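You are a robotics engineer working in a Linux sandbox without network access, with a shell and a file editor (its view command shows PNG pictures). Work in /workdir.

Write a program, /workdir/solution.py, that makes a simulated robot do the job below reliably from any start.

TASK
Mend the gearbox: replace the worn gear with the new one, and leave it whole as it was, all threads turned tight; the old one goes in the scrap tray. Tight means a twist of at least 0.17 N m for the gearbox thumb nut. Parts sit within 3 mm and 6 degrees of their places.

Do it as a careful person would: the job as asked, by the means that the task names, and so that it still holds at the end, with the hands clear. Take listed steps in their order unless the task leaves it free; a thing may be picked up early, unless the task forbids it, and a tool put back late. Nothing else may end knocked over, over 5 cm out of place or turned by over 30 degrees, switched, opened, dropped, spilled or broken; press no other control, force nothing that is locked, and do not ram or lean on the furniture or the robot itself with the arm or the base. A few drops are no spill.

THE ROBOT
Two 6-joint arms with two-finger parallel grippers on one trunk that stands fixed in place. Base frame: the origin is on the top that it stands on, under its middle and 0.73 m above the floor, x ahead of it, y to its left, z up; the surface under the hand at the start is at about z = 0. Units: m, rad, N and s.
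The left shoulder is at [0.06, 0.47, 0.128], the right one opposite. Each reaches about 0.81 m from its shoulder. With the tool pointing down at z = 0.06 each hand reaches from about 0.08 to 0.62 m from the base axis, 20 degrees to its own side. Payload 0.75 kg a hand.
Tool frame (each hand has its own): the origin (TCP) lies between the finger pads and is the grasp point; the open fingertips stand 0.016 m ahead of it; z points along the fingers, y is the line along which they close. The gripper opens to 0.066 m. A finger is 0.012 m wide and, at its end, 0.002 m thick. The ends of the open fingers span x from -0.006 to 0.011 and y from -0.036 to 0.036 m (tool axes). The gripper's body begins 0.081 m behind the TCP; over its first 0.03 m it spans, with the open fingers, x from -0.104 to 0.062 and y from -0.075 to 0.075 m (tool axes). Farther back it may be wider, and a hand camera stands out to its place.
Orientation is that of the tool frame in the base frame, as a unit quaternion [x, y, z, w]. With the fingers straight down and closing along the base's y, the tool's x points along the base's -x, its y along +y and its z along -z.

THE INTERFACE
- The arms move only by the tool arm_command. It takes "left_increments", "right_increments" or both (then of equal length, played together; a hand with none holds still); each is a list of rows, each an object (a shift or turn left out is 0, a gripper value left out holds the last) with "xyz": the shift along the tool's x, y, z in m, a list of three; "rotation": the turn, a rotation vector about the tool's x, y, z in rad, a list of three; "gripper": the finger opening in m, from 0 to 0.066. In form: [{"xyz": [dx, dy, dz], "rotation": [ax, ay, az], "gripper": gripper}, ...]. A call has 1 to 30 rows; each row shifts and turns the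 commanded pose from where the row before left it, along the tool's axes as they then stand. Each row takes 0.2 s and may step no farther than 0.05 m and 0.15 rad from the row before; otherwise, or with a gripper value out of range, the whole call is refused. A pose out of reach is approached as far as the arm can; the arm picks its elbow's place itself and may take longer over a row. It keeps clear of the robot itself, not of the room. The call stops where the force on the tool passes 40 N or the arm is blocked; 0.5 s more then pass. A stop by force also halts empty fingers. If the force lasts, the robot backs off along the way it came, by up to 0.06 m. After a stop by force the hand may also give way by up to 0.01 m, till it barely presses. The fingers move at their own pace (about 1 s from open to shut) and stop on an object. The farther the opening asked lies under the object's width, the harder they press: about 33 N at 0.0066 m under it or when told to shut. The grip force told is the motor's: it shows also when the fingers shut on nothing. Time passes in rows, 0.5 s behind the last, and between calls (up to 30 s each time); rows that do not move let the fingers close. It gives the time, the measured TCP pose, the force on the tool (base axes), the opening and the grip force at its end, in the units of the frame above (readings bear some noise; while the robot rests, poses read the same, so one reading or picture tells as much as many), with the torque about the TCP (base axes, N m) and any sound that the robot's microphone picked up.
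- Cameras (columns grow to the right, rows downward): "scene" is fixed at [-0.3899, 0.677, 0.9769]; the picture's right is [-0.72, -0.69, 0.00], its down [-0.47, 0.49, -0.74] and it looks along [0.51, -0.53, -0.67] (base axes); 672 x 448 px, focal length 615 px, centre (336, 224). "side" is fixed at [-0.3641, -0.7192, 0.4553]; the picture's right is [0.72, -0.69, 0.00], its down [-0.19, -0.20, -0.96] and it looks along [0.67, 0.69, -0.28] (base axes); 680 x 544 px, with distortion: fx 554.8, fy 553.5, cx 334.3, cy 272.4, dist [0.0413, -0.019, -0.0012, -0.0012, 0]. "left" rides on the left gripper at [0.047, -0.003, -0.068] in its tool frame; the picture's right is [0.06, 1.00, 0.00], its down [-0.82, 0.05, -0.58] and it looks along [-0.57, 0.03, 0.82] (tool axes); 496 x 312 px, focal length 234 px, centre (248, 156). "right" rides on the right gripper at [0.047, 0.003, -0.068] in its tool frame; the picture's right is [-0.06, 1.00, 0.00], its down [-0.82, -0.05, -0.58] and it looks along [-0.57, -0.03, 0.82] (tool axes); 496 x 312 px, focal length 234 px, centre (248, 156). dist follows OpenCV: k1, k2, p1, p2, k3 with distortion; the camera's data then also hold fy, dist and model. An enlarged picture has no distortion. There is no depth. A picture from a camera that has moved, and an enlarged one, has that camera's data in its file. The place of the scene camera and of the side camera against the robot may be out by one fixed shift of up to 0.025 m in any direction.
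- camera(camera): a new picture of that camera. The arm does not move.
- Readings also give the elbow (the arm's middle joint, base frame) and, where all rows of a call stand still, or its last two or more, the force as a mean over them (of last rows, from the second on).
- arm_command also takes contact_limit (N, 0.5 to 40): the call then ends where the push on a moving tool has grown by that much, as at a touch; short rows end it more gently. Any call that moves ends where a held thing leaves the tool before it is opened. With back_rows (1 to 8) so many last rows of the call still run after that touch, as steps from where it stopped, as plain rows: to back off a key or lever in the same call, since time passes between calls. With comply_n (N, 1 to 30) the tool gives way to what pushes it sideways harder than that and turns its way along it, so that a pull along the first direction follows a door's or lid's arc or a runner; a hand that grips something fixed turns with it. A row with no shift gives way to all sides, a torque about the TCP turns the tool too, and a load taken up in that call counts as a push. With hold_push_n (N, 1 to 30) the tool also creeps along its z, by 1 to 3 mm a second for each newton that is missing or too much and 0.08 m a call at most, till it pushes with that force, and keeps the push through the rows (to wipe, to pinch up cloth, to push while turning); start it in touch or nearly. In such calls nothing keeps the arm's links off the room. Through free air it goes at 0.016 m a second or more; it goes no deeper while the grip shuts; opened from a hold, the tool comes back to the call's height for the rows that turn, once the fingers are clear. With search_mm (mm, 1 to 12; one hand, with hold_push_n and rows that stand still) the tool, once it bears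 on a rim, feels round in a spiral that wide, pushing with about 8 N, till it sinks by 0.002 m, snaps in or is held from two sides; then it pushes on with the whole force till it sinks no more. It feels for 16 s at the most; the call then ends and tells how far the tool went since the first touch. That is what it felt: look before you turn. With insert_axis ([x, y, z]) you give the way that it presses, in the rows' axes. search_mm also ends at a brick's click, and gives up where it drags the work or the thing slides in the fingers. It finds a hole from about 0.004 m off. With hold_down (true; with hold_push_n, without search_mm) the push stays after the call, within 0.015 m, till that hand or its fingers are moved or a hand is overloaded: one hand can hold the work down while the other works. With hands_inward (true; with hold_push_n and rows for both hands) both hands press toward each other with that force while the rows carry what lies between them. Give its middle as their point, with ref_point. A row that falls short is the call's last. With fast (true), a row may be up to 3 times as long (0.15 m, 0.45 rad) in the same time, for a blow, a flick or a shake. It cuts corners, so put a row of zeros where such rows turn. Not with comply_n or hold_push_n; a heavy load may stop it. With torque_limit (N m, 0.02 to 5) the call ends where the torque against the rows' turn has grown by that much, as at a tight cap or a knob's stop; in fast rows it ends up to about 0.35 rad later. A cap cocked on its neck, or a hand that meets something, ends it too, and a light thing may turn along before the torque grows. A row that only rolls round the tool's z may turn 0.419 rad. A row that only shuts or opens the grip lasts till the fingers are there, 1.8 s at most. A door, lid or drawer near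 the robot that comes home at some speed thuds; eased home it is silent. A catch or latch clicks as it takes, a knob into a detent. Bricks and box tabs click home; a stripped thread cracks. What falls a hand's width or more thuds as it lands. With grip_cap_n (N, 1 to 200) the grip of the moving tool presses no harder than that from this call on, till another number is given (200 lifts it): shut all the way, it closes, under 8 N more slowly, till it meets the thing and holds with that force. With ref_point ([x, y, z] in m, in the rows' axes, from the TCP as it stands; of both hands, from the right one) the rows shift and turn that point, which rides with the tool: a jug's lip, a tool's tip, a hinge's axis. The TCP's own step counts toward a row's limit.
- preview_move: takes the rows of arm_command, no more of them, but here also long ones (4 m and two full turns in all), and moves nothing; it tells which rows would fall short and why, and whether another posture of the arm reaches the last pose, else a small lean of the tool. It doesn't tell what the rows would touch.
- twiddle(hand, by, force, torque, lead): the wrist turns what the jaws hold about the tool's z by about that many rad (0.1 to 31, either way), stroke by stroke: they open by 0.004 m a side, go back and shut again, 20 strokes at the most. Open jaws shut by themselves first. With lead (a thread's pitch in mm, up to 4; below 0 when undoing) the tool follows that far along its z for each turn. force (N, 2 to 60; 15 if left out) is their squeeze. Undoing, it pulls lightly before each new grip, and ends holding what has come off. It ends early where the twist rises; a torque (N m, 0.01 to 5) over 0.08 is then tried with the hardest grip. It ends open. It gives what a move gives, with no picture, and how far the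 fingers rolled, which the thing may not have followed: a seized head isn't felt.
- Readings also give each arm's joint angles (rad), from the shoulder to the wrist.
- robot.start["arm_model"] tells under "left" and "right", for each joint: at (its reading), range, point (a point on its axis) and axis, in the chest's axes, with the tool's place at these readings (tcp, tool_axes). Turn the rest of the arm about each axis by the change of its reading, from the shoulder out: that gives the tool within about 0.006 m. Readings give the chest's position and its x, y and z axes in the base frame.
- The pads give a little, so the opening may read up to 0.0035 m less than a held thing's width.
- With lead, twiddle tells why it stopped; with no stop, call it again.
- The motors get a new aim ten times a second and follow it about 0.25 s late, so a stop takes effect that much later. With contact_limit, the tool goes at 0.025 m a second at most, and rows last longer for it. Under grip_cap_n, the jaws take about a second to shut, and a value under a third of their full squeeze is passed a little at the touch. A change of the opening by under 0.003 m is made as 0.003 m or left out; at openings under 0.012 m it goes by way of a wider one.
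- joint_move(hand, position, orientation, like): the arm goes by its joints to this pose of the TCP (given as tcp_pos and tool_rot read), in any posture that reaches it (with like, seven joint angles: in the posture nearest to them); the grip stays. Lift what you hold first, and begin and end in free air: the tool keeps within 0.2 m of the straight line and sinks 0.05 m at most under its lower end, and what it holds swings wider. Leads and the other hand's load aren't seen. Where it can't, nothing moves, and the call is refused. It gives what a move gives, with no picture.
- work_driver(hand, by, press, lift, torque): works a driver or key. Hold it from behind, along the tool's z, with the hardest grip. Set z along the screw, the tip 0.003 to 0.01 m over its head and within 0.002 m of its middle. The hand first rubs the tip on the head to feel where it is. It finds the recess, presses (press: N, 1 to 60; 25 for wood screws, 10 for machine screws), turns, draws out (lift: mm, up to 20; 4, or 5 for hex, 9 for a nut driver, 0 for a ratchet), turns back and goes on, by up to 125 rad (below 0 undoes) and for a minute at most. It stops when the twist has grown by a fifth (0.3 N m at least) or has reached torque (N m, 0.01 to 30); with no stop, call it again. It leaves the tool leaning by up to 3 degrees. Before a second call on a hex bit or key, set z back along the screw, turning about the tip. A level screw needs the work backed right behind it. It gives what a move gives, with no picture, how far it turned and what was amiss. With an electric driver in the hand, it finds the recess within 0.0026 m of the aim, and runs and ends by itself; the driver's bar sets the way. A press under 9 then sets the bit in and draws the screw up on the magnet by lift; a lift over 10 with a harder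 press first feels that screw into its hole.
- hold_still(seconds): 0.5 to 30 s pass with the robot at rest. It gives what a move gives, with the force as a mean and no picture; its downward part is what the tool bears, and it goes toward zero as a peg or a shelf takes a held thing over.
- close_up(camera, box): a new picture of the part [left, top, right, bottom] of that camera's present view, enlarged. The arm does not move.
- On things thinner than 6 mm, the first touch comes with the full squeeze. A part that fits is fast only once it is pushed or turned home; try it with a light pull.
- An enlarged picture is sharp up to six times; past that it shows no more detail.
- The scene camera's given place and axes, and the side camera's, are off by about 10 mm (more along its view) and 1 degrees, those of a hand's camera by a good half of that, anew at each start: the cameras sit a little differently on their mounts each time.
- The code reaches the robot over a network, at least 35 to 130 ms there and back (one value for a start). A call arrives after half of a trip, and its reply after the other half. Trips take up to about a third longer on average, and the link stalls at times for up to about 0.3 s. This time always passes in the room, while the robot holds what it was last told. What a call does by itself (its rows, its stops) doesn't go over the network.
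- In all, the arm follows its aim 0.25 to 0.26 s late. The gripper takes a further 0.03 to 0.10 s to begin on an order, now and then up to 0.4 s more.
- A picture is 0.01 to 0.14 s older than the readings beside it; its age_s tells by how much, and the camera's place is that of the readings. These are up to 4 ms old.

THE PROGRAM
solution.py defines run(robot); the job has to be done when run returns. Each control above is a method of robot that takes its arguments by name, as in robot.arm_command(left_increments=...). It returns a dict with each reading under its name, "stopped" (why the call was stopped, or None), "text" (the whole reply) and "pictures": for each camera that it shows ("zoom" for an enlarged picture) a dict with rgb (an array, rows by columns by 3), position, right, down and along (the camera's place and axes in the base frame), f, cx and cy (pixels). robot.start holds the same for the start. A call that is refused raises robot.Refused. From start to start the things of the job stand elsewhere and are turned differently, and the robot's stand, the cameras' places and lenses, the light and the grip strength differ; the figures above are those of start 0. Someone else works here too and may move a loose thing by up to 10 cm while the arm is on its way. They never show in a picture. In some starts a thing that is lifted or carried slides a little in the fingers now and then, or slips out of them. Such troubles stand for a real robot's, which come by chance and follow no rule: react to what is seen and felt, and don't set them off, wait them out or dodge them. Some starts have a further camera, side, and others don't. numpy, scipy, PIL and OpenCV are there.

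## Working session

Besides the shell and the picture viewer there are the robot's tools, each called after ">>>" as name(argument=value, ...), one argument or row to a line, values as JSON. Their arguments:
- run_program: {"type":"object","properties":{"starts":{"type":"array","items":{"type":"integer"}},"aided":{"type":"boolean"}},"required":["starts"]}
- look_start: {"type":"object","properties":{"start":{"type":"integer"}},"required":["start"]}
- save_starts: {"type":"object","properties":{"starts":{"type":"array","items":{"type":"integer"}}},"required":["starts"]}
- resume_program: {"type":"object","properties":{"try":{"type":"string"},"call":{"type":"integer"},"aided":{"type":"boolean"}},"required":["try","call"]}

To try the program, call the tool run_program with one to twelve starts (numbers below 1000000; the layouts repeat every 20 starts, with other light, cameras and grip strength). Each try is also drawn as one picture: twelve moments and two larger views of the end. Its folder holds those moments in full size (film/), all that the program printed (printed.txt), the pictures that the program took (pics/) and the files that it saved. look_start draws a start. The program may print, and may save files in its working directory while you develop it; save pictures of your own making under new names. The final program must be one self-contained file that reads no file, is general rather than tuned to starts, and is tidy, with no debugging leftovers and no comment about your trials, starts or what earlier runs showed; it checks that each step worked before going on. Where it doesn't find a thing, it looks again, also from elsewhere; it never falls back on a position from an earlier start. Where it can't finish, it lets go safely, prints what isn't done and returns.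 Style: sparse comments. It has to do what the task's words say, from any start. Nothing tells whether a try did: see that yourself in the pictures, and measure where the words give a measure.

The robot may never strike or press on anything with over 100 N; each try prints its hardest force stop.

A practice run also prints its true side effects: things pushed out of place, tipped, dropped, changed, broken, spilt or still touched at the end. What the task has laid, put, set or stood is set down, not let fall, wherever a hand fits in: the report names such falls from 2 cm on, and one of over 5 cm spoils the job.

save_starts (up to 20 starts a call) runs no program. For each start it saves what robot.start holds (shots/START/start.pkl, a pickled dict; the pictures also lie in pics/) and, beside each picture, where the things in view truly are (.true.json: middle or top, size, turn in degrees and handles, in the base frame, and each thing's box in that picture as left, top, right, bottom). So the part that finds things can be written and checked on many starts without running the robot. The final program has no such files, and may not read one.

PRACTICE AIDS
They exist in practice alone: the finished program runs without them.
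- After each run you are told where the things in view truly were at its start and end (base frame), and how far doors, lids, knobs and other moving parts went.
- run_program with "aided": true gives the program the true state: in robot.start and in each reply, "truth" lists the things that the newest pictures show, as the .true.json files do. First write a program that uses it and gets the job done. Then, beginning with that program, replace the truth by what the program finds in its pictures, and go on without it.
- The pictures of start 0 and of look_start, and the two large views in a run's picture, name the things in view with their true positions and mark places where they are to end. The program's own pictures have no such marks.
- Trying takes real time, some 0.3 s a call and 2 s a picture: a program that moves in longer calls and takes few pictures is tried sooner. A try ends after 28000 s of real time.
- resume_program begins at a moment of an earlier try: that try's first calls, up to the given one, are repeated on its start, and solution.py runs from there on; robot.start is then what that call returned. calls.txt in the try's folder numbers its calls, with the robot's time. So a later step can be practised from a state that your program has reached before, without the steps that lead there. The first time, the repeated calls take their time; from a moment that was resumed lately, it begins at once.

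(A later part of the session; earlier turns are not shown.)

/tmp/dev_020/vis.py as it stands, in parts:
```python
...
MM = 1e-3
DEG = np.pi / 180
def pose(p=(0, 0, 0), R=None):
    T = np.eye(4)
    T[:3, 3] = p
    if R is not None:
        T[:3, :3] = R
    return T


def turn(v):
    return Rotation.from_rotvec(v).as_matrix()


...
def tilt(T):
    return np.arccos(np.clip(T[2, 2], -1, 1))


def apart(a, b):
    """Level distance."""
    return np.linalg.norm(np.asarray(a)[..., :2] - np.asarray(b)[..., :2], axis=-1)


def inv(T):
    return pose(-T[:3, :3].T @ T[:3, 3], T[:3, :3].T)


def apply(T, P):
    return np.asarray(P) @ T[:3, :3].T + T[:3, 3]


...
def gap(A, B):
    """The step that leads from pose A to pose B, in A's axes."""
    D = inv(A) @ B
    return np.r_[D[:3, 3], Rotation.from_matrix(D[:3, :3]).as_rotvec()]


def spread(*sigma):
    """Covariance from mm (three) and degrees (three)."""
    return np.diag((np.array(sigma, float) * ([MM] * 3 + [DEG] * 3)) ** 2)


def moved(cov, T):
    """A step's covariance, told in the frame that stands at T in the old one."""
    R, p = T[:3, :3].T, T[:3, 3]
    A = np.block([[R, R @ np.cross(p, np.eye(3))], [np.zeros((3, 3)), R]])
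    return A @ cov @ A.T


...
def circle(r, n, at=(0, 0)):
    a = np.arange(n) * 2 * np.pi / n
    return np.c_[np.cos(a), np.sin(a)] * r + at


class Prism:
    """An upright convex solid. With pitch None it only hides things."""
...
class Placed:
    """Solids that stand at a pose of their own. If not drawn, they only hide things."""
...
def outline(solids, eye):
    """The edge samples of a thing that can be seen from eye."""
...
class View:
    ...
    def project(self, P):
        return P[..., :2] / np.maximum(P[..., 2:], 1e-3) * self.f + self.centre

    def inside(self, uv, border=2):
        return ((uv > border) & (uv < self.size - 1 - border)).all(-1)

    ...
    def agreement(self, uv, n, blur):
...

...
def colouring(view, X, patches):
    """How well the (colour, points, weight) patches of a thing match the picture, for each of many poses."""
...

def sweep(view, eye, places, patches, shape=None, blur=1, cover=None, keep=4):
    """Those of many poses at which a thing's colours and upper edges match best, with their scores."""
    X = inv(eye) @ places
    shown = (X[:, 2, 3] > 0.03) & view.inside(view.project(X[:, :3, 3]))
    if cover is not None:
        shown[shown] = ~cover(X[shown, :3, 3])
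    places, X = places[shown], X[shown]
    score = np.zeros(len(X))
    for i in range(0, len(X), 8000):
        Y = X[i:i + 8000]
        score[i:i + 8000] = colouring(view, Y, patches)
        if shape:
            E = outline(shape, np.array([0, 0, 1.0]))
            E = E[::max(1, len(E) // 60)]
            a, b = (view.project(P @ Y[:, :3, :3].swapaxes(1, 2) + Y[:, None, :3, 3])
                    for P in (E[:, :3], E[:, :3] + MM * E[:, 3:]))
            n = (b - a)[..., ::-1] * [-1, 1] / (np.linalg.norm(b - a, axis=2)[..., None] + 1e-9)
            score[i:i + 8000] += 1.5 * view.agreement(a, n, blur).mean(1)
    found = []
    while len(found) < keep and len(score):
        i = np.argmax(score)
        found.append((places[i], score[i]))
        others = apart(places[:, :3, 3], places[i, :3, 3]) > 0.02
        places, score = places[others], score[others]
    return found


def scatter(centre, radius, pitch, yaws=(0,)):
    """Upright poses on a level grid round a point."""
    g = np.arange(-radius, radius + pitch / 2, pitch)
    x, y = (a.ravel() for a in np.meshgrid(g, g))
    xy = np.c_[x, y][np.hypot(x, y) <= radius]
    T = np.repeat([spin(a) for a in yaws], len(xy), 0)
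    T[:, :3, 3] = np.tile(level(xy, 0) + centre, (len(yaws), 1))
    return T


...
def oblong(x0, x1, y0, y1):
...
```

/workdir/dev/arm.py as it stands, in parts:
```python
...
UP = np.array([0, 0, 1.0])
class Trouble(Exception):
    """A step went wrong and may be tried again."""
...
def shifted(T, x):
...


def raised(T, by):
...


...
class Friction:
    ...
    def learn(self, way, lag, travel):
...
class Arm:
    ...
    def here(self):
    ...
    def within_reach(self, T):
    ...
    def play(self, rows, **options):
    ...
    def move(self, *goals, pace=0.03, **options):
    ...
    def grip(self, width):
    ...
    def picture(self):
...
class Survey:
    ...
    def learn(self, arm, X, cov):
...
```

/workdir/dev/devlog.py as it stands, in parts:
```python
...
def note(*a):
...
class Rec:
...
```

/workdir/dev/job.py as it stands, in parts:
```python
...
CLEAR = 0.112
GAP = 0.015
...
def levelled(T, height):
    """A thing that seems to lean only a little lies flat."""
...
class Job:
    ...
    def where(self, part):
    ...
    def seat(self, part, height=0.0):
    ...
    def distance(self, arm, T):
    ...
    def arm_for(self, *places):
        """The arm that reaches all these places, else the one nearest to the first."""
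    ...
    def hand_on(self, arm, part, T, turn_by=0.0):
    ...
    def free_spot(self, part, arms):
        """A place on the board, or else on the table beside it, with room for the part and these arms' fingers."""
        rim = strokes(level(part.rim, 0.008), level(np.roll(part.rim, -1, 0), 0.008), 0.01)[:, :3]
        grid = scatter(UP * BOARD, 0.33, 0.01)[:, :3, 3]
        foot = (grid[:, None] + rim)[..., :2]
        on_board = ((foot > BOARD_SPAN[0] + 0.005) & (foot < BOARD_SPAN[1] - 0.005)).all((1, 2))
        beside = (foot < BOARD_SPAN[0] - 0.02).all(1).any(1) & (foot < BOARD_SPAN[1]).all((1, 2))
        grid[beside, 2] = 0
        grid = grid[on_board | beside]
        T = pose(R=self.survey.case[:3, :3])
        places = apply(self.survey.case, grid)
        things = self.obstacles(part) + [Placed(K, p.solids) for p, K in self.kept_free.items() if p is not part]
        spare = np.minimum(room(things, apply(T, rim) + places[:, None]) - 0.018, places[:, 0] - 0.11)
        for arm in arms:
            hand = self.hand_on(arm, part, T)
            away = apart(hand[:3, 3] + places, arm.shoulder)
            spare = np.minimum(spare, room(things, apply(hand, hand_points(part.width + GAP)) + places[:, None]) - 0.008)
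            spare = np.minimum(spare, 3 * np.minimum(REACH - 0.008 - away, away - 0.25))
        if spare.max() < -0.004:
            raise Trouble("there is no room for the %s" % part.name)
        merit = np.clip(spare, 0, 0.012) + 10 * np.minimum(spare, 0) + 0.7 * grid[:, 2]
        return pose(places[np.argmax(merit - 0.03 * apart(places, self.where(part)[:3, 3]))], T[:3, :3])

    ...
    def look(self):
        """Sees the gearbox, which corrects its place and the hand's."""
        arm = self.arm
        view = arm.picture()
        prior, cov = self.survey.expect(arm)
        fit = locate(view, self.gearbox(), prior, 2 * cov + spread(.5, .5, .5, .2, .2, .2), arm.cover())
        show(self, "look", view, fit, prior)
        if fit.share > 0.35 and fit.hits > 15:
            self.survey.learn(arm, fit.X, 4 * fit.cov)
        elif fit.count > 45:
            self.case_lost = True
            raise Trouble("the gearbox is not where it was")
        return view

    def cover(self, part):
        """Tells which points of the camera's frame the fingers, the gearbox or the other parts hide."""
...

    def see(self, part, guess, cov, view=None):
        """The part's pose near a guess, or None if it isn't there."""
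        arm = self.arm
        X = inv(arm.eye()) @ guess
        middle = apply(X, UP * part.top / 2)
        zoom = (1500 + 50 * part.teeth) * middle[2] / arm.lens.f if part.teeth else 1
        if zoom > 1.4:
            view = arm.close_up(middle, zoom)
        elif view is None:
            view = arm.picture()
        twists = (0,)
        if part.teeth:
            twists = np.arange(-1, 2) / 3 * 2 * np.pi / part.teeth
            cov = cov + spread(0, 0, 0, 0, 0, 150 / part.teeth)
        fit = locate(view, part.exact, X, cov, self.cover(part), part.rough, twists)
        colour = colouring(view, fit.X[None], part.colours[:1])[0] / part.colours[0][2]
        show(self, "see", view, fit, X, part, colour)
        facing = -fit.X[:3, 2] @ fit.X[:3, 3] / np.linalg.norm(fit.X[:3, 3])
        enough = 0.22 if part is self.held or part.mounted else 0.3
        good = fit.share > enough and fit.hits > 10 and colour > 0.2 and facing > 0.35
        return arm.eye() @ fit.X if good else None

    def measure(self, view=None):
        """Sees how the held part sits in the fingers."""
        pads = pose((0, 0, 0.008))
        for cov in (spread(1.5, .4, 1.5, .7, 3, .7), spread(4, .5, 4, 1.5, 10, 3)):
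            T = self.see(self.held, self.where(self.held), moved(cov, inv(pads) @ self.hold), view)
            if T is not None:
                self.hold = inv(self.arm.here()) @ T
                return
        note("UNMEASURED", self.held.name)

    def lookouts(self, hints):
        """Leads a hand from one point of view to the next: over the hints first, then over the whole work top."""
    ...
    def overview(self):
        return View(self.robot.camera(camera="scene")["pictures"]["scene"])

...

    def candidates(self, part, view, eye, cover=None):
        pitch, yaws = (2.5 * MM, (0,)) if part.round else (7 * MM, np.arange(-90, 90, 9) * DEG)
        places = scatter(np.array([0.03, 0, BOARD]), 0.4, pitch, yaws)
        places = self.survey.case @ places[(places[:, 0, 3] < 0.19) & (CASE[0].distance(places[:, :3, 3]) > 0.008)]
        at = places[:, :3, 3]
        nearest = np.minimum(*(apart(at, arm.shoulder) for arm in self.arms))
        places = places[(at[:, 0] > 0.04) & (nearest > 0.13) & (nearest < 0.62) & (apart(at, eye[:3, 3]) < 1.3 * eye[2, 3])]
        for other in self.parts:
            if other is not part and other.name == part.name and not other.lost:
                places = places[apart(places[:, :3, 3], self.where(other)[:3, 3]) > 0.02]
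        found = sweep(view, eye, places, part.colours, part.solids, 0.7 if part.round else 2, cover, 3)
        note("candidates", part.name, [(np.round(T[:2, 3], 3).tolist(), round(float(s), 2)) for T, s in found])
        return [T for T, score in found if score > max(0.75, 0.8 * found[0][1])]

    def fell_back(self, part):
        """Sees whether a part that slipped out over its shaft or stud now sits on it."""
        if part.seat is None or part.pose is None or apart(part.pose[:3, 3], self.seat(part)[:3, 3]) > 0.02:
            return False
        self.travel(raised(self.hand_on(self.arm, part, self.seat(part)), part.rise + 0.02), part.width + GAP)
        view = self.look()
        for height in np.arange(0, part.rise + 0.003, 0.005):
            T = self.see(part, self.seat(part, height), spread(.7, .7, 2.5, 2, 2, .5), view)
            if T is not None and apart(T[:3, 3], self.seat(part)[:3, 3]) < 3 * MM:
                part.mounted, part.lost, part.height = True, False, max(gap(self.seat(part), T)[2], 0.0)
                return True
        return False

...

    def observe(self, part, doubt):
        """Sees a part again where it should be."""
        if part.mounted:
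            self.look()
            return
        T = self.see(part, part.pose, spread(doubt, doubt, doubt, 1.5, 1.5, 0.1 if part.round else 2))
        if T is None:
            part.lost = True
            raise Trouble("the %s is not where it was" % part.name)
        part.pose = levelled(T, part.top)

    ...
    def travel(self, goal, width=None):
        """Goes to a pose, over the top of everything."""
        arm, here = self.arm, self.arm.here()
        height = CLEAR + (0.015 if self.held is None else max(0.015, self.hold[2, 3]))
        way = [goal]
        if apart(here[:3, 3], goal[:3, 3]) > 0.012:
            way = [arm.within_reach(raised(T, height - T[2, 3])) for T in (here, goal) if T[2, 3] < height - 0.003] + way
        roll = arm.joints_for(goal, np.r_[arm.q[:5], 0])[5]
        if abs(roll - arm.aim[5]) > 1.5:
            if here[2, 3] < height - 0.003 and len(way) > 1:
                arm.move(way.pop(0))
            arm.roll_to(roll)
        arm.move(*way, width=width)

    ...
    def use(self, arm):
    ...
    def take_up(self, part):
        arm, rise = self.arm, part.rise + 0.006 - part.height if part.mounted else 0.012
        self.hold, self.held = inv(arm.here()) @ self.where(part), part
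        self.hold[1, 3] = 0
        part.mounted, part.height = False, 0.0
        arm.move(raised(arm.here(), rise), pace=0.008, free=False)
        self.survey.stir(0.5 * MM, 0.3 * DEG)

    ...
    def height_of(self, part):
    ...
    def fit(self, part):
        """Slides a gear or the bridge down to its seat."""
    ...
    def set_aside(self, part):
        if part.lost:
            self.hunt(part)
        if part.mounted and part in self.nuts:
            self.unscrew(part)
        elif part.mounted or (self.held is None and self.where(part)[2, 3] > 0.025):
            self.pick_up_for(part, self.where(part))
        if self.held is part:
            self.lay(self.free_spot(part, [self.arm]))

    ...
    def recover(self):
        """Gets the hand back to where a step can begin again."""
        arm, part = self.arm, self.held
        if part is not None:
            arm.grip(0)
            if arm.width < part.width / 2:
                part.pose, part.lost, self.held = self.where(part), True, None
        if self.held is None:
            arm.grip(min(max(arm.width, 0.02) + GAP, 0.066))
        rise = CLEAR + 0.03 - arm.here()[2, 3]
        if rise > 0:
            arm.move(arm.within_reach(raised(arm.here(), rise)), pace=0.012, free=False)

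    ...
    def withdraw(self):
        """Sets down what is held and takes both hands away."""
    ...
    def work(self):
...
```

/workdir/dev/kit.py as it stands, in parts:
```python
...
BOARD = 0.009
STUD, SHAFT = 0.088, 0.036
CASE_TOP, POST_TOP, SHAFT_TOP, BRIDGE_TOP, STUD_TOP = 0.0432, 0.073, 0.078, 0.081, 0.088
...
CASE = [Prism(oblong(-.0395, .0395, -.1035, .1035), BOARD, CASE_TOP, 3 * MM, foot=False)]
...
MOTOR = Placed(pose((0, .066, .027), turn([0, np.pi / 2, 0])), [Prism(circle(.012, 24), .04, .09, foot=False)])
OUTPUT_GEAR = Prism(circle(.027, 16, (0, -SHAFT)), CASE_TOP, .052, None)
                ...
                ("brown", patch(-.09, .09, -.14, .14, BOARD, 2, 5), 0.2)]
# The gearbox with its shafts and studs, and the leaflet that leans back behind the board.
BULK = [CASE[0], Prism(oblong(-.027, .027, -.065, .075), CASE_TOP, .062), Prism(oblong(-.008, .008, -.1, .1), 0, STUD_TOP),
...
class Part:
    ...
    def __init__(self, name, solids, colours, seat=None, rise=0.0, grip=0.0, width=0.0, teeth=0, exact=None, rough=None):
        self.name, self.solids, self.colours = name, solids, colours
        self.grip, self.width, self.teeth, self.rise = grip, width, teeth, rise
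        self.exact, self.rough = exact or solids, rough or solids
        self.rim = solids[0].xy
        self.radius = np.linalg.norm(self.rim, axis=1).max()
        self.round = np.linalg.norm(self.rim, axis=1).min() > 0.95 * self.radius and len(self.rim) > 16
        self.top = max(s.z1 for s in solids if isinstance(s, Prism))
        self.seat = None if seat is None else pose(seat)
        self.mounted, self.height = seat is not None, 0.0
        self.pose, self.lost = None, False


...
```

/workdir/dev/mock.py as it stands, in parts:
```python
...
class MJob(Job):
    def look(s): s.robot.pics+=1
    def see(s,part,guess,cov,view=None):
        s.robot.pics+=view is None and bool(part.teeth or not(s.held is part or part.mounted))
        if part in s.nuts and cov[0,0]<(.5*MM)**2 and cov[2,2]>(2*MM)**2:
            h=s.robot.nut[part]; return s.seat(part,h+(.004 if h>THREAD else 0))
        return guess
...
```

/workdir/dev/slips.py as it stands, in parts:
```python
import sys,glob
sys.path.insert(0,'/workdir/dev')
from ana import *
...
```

```bash
cd /workdir; rm -rf /tmp/dev_026; cp -r dev /tmp/dev_026; python3 - <<'E'
import re
p='dev/vis.py'; s=open(p).read()
a=s.index('def sweep('); b=s.index('def scatter(')
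s=s[:a]+'''def rate(view, X, patches, shape, blur):
    """How well a thing's colours and upper edges match the picture, for each of many poses."""
    score = colouring(view, X, patches)
    if shape:
        E = outline(shape, np.array([0, 0, 1.0]))
        E = E[::max(1, len(E) // 60)]
        a, b = (view.project(P @ X[:, :3, :3].swapaxes(1, 2) + X[:, None, :3, 3])
                for P in (E[:, :3], E[:, :3] + MM * E[:, 3:]))
        n = (b - a)[..., ::-1] * [-1, 1] / (np.linalg.norm(b - a, axis=2)[..., None] + 1e-9)
        score = score + 1.5 * view.agreement(a, n, blur).mean(1)
    return score


def sweep(view, eye, places, patches, shape=None, blur=1, cover=None, keep=4):
    """Those of many places that match best, with their scores."""
    X = inv(eye) @ places
    shown = (X[:, 2, 3] > 0.03) & view.inside(view.project(X[:, :3, 3]))
    if cover is not None:
        shown[shown] = ~cover(X[shown, :3, 3])
    places, X = places[shown], X[shown]
    score = np.zeros(len(X))
    for i in range(0, len(X), 8000):
        score[i:i + 8000] = rate(view, X[i:i + 8000], patches, shape, blur)
    found = []
    while len(found) < keep and len(score):
        i = np.argmax(score)
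        found.append((places[i], score[i]))
        others = apart(places[:, :3, 3], places[i, :3, 3]) > 0.02
        places, score = places[others], score[others]
    return found


def polish(view, eye, T, cov, patches, shape, blur):
    """The best match near T, leaning any way, and its score."""
    rng = np.random.default_rng(0)
    X = (inv(eye) @ T)[None]
    for k in range(6):
        x = rng.multivariate_normal(np.zeros(6), cov / 2 ** k, 3000)
        D = np.tile(np.eye(4), (len(x), 1, 1))
        D[:, :3, :3], D[:, :3, 3] = turn(x[:, 3:]), x[:, :3]
        X = np.vstack([X, X[rng.integers(len(X), size=len(x))] @ D])
        score = rate(view, X, patches, shape, blur)
        X = X[np.argsort(-score)[:40]]
    return eye @ X[0], score.max()


'''+s[b:]
open(p,'w').write(s)

p='dev/kit.py'; s=open(p).read()
a=s.index('# The gearbox with its shafts'); b=s.index('BOARD_SPAN')
s=s[:a]+'''LEAFLET = Placed(pose((.2, 0, 0), turn([0, 35 * DEG, 0])), [Prism(oblong(0, .05, -.26, .26), 0, .35)])
BULK = [CASE[0], OUTPUT_GEAR, Prism(circle(.008, 8, (0, -SHAFT)), CASE_TOP, .062), MOTOR, LEAFLET]
BULK += [Prism(circle(.003, 4, (0, y)), 0, SHAFT_TOP) for y in (-SHAFT, 0, SHAFT)]
BULK += [Prism(circle(r, 8, (0, y)), 0, top) for y in (-STUD, STUD) for r, top in ((.007, POST_TOP), (.003, STUD_TOP))]
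'''+s[b:]
s=s.replace("        self.pose, self.lost = None, False\n","        self.pose, self.lost, self.fallen = None, False, False\n")
open(p,'w').write(s)

p='dev/job.py'; s=open(p).read()
a=s.index('    def candidates('); b=s.index('    def observe(')
s=s[:a]+'''    def doubt_of(self, part, T, eye, lean):
        """The covariance of a pose that was guessed from one picture."""
        ray = np.r_[apply(inv(T), eye[:3, 3]), 0, 0, 0] * 0.03
        cov = spread(2, 2, 2, lean, lean, 0.1) if part.round else spread(6, 6, 2, lean / 3, lean / 3, 6)
        return moved(cov, pose(-UP * part.top / 2)) + np.outer(ray, ray)

    def candidates(self, part, view, eye, cover=None):
        """Likely poses of a part: level ones on the bench, and for a fallen part any on the gearbox too."""
        pitch, yaws = (2.5 * MM, (0,)) if part.round else (7 * MM, np.arange(-90, 90, 9) * DEG)
        places = scatter(np.array([0.03, 0, BOARD]), 0.4, pitch, yaws)
        beside = CASE[0].distance(places[:, :3, 3])
        above = [pose(UP * (z - BOARD)) @ places[beside < 0.012] for z in (CASE_TOP, 0.056, 0.07, 0.083) if part.fallen]
        places = self.survey.case @ np.vstack([places[(places[:, 0, 3] < 0.19) & (beside > 0.008)]] + above)
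        at = places[:, :3, 3]
        nearest = np.minimum(*(apart(at, arm.shoulder) for arm in self.arms))
        places = places[(at[:, 0] > 0.04) & (nearest > 0.13) & (nearest < 0.62) & (apart(at, eye[:3, 3]) < 1.3 * eye[2, 3])]
        for other in self.parts:
            if other is not part and other.name == part.name and not other.lost:
                places = places[apart(places[:, :3, 3], self.where(other)[:3, 3]) > 0.02]
        looks = part.colours, part.solids, 0.7 if part.round else 2
        found = sweep(view, eye, places, *looks, cover, 3)
        if part.fallen and cover is not None:
            found = [polish(view, eye, T, self.doubt_of(part, T, eye, 15), *looks) for T, _ in found]
            found.sort(key=lambda each: -each[1])
        note("candidates", part.name, [(np.round(T[:3, 3], 3).tolist(), round(float(s), 2), round(float(tilt(T) / DEG))) for T, s in found])
        return [T for T, score in found if score > max(0.75, 0.8 * found[0][1])]

    def fell_back(self, part):
        """Sees whether a part that slipped out now sits on its shaft or stud."""
        self.use(self.arm_for(self.seat(part)))
        self.travel(raised(self.hand_on(self.arm, part, self.seat(part)), part.rise + 0.035), part.width + GAP)
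        view = self.look()
        for height in np.arange(0, part.rise + 0.003, 0.005):
            T = self.see(part, self.seat(part, height), spread(.7, .7, 2.5, 2, 2, .5), view, 0.4)
            if T is not None and apart(T[:3, 3], self.seat(part)[:3, 3]) < 3 * MM and tilt(T) < 5 * DEG:
                part.mounted, part.lost, part.height = True, False, max(gap(self.seat(part), T)[2], 0.0)
                return True
        return False

    def hunt(self, part):
        """Finds a part that isn't where it was, or hasn't been seen yet."""
        if part.fallen and self.fell_back(part):
            return
        scene = self.overview()
        hints = self.candidates(part, scene, scene.told)
        if part.pose is not None:
            hints = [T for T in hints if apart(T[:3, 3], part.pose[:3, 3]) < 0.15][:1] + [part.pose] + hints
        for view in self.lookouts([T[:3, 3] for T in hints]):
            eye = self.arm.eye()
            for T in self.candidates(part, view, eye, self.arm.cover()):
                T = self.see(part, T, self.doubt_of(part, T, eye, 10), view, 0.4)
                if T is not None and apply(T, UP * part.top / 2)[2] > -0.005:
                    part.pose, part.lost = levelled(T, part.top), False
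                    return
        raise LookupError("the %s is nowhere to be seen" % part.name)

'''+s[b:]
s=s.replace("    def see(self, part, guess, cov, view=None):","    def see(self, part, guess, cov, view=None, enough=0.22):")
s=s.replace("        enough = 0.22 if part is self.held or part.mounted else 0.3\n","")
s=s.replace("T = self.see(part, part.pose, spread(doubt, doubt, doubt, 1.5, 1.5, 0.1 if part.round else 2))",
 "lean = 5 if part.fallen else 1.5\n        T = self.see(part, part.pose, spread(doubt, doubt, doubt, lean, lean, 0.1 if part.round else 2), enough=0.3)")
s=s.replace("""        if fit.share > 0.35 and fit.hits > 15:
            self.survey.learn(arm, fit.X, 4 * fit.cov)
        elif fit.count > 45:
""","""        if fit.share > 0.35 and fit.hits > 15:
            self.survey.learn(arm, fit.X, 4 * fit.cov)
        elif fit.count > 45 and not any(p.lost and p.fallen for p in self.parts):
""")
s=s.replace("""        pads = pose((0, 0, 0.008))
""","""        if self.arm.width < self.held.width / 2:
            raise Trouble("the %s left the fingers" % self.held.name)
        pads = pose((0, 0, 0.008))
""")
s=s.replace("""        height = CLEAR + (0.015 if self.held is None else max(0.015, self.hold[2, 3]))
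""","""        height = CLEAR + (0.015 if self.held is None else max(0.015, self.hold[2, 3]))
        height += 0.025 * any(p.fallen for p in self.parts)
""")
s=s.replace("        part.mounted, part.height = False, 0.0\n","        part.mounted, part.fallen, part.height = False, False, 0.0\n")
s=s.replace("        elif part.mounted or (self.held is None and self.where(part)[2, 3] > 0.025):","        elif part.mounted or part.fallen:")
s=s.replace("                part.pose, part.lost, self.held = self.where(part), True, None","                part.pose, part.lost, part.fallen, self.held = self.where(part), True, True, None")
s=s.replace("                part.mounted, part.lost, part.height = True, False, max(gap(self.seat(part), T)[2], 0.0)\n","                part.mounted, part.lost, part.fallen = True, False, False\n                part.height = max(gap(self.seat(part), T)[2], 0.0)\n")
open(p,'w').write(s)
E
cat dev/nuttest.py; sed -i 's/def see(s,part,guess,cov,view=None):/def see(s,part,guess,cov,view=None,enough=0):/' dev/mock.py; time python3 dev/mock.py 2>&1 | cut -c1-260
```

```text
from ana import *
import time
S,rec=seen('014_start1')
N=[s for s in S if s['part']=='thumb nut']
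class Ribs(Teeth):
    def __init__(s,*a):
        Teeth.__init__(s,*a); s.samples=s.samples[np.arange(len(s.samples))%4!=3]
top=Prism(circle(.01093,48),.0158,.017,1.5*MM,foot=False); body=Prism(circle(.0119,24),.0066,.0158,None)
A=[top,body,Teeth(24,.0164,.01196,.01238,(.27,.11)),Teeth(24,.0066,.01196,.01238,(.27,.11))]
B=[top,body,Ribs(24,.0164,.0117,.01245,(.25,.11)),Teeth(24,.0066,.01196,.01238,(.27,.11))]
U=np.array([MM]*3+[DEG]*3)
for s in N:
    if s['n'] not in(55,105,238,241,254,257,321,324,109,228,231,313,315,26,70,97,343): continue
    v=View(s['pic']); out=[]
    for m in(A,B):
        cov=spread(2,2,2,3,3,6)
        if s['held']: cov=moved(spread(1.5,.4,1.5,.7,4,.7),inv(pose((0,0,.008)))@inv(s['mount'])@s['prior'])+spread(0,0,0,0,0,6)
        f=locate(v,m,s['prior'],cov,finger_cover(s['fingers'],s['width']),None,np.arange(-1,2)/3*2*np.pi/24)
        H=inv(s['mount'])@f.X; T=s['eye']@f.X
        out.append('%.2f %s tilt %.1f'%(f.share,np.round(np.r_[apply(H,[0,0,.012])*1e3,np.degrees(H[:2,2])],1) if s['held'] else np.round((inv(s['case'])@T)[:3,3]*1e3,1),np.degrees(tilt(T))))
    tr=[o for o in s['truth'] if 'thumb' in o['name']]; o=min(tr,key=lambda o:np.linalg.norm(np.array(o['centre'])-T[:3,3]))
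    print(s['n'],s['side'][0],s['held'],' | '.join(out),'true',o.get('tilt'),o['centre'][2])
The gearbox is mended.
0 t 557 calls 228 pics 109 far 0.536 room (np.float64(0.0152), 98, array([0.265, 0.145, 0.024])) short [] l:thumb(90,110) r:thumb(0,-149) l:bridge(150,110) l:middle(90,10) l:worn(0,178) r:new(90,-59)
The gearbox is mended.
1 t 546 calls 222 pics 104 far 0.518 room (np.float64(0.0237), 189, array([ 0.275, -0.165,  0.024])) short [] l:thumb(110,120) r:thumb(50,-149) r:bridge(110,-79) r:middle(-29,-159) l:worn(0,178)
The gearbox is mended.
2 t 528 calls 218 pics 103 far 0.545 room (np.float64(0.0064), 240, array([0.175, 0.063, 0.035])) short [] r:thumb(40,-149) r:thumb(160,-199) r:bridge(100,-79) r:middle(150,60) r:worn(0,178)
The gearbox is mended.
3 t 551 calls 226 pics 104 far 0.518 room (np.float64(0.0218), 209, array([ 0.325, -0.113,  0.021])) short [] l:thumb(110,120) r:thumb(-89,-139) r:bridge(100,-79) r:middle(-9,-159) l:worn(0,178)
The gearbox is mended.
4 t 559 calls 229 pics 109 far 0.536 room (np.float64(0.0153), 99, array([0.265, 0.145, 0.024])) short [] l:thumb(90,110) r:thumb(0,-149) l:bridge(150,110) l:middle(80,10) l:worn(0,178) r:new(90,-59)
The gearbox is mended.
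5 t 547 calls 222 pics 104 far 0.506 room (np.float64(0.0224), 448, array([ 0.255, -0.155,  0.025])) short [] l:thumb(110,140) r:thumb(80,-139) r:bridge(140,0) r:middle(0,-159) l:worn(0,178)
The gearbox is mended.
6 t 562 calls 229 pics 109 far 0.530 room (np.float64(0.0218), 207, array([ 0.425, -0.163,  0.021])) short [] l:thumb(110,160) r:thumb(40,-149) r:bridge(100,-79) r:middle(-39,-159) r:worn(-159,40) l:worn(0,178)
The gearbox is mended.
7 t 519 calls 216 pics 103 far 0.545 room (np.float64(0.0064), 236, array([0.175, 0.063, 0.036])) short [] r:thumb(90,20) r:thumb(90,-89) r:bridge(150,-19) r:middle(50,-159) r:worn(0,178)
The gearbox is mended.
8 t 549 calls 224 pics 104 far 0.526 room (np.float64(0.0222), 191, array([ 0.145, -0.205,  0.024])) short [] l:thumb(110,140) r:thumb(-79,-139) r:bridge(140,0) r:middle(0,-159) l:worn(0,178)
The gearbox is mended.
9 t 548 calls 222 pics 104 far 0.526 room (np.float64(0.0223), 192, array([ 0.145, -0.205,  0.024])) short [] l:thumb(110,140) r:thumb(-79,-139) r:bridge(140,0) r:middle(0,-159) l:worn(0,178)
The gearbox is mended.
10 t 565 calls 232 pics 109 far 0.536 room (np.float64(0.0153), 101, array([0.235, 0.125, 0.024])) short [] l:thumb(-89,90) r:thumb(0,-149) l:bridge(140,90) l:middle(-159,0) l:worn(0,178) r:new(-159,-89)
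The gearbox is mended.
11 t 517 calls 217 pics 103 far 0.529 room (np.float64(0.0064), 233, array([0.275, 0.013, 0.036])) short [] r:thumb(-89,90) r:thumb(80,-139) r:bridge(140,30) r:middle(0,-159) r:worn(0,178)
The gearbox is mended.
12 t 543 calls 220 pics 104 far 0.536 room (np.float64(0.0223), 444, array([ 0.185, -0.155,  0.024])) short [] l:thumb(110,120) r:thumb(-89,-139) r:bridge(140,-39) r:middle(-9,-159) l:worn(0,178)
The gearbox is mended.
13 t 547 calls 220 pics 104 far 0.520 room (np.float64(0.0213), 193, array([ 0.255, -0.205,  0.024])) short [] l:thumb(110,190) r:thumb(80,-139) r:bridge(150,60) r:middle(0,-159) l:worn(0,178)
The gearbox is mended.
14 t 519 calls 214 pics 103 far 0.545 room (np.float64(0.0064), 238, array([0.175, 0.063, 0.036])) short [] r:thumb(90,20) r:thumb(90,-89) r:bridge(150,-19) r:middle(50,-159) r:worn(0,178)
The gearbox is mended.
15 t 573 calls 232 pics 109 far 0.535 room (np.float64(0.0236), 188, array([ 0.325, -0.165,  0.024])) short [] l:thumb(110,120) r:thumb(0,-149) r:bridge(-89,0) r:middle(100,-69) l:worn(0,178) r:new(-159,-39)
The gearbox is mended.
16 t 551 calls 224 pics 104 far 0.504 room (np.float64(0.0207), 193, array([ 0.335, -0.215,  0.024])) short [] l:thumb(110,120) r:thumb(160,-199) r:bridge(100,-79) r:middle(0,-159) l:worn(0,178)
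The gearbox is mended.
17 t 568 calls 233 pics 109 far 0.530 room (np.float64(0.0217), 190, array([ 0.385, -0.265,  0.024])) short [] l:thumb(110,160) r:thumb(60,-199) r:bridge(110,-79) r:middle(-69,-159) r:worn(-159,40) l:worn(0,178)
The gearbox is mended.
18 t 546 calls 220 pics 104 far 0.526 room (np.float64(0.0207), 192, array([ 0.385, -0.265,  0.024])) short [] l:thumb(110,120) r:thumb(160,-199) r:bridge(100,-79) r:middle(-19,-159) l:worn(0,178)
The gearbox is mended.
19 t 564 calls 232 pics 109 far 0.533 room (np.float64(0.0119), 273, array([ 0.195, -0.045,  0.031])) short [] l:thumb(-89,90) r:thumb(0,-149) l:bridge(150,30) l:middle(110,180) l:worn(0,178) r:new(-79,-79)
real	3m23.748s
user	3m16.441s
sys	0m7.331s
```

```bash
cd /workdir; cat > dev/drops.py <<'E'
"""Dev only: lets parts fall on purpose near their seats, to try the recovery."""
import sys,itertools; sys.path.insert(0,'/workdir/dev')
from job import *
from devlog import Rec
class Dropper(Job):
    def __init__(s,robot,events,stop=99):
        super().__init__(robot); s.rng=np.random.default_rng(int(robot.start['pictures']['scene']['rgb'].sum())); s.stop=stop
        s.events=set(events[s.rng.integers(len(events))]); note('EVENTS',s.events)
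    def drop(s,part,key):
        key=(key,s.parts.index(part))
        if key not in s.events: return
        s.events.discard(key); arm=s.arm
        r,a,up=s.rng.uniform(.002,.035),s.rng.uniform(0,6.28),s.rng.uniform(.006,.018)
        T=raised(arm.here(),part.rise+up-s.height_of(part))
        arm.move(T,arm.within_reach(shifted(T,np.array([r*np.cos(a),r*np.sin(a),0]))))
        at=(inv(s.survey.case)@s.where(part))[:3,3]
        arm.grip(part.width+.012); arm.play([{}]*2); arm.move(raised(arm.here(),.025)); arm.grip(0); arm.picture()
        note('DROP',part.name,arm.clock,np.round(at*1e3),'G',np.round(s.survey.case[:2,3],3),[(o['name'],o['centre'],o.get('tilt'),o.get('yaw')) for o in s.robot.truth if o['name'].endswith(part.name)])
        raise Trouble('dropped on purpose')
    def take_up(s,part):
        was=part.mounted; super().take_up(part)
        if was: s.drop(part,'off')
    def line_up(s,*a):
        at=super().line_up(*a); s.drop(s.held,'on'); return at
    def lookouts(s,hints):
        return itertools.islice(super().lookouts(hints),6)
    def steps(s):
        return list(super().steps())[:s.stop]
E
cat > solution.py <<'E'
import sys
sys.path.insert(0,'/workdir/dev')
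from drops import *
EV=[[('off',2),('off',3),('off',4),('on',5),('on',2),('on',0)],[('off',3),('off',4),('on',5),('on',3),('on',2),('on',1)],[('off',0),('off',2),('off',4),('on',3),('on',2),('on',1)],[('off',1),('off',2),('off',3),('on',5),('on',2),('on',0)]]
def run(robot):
    job=Dropper(Rec(robot),EV)
    job.work()
    job.withdraw()
E
```

```text
(no output)
```

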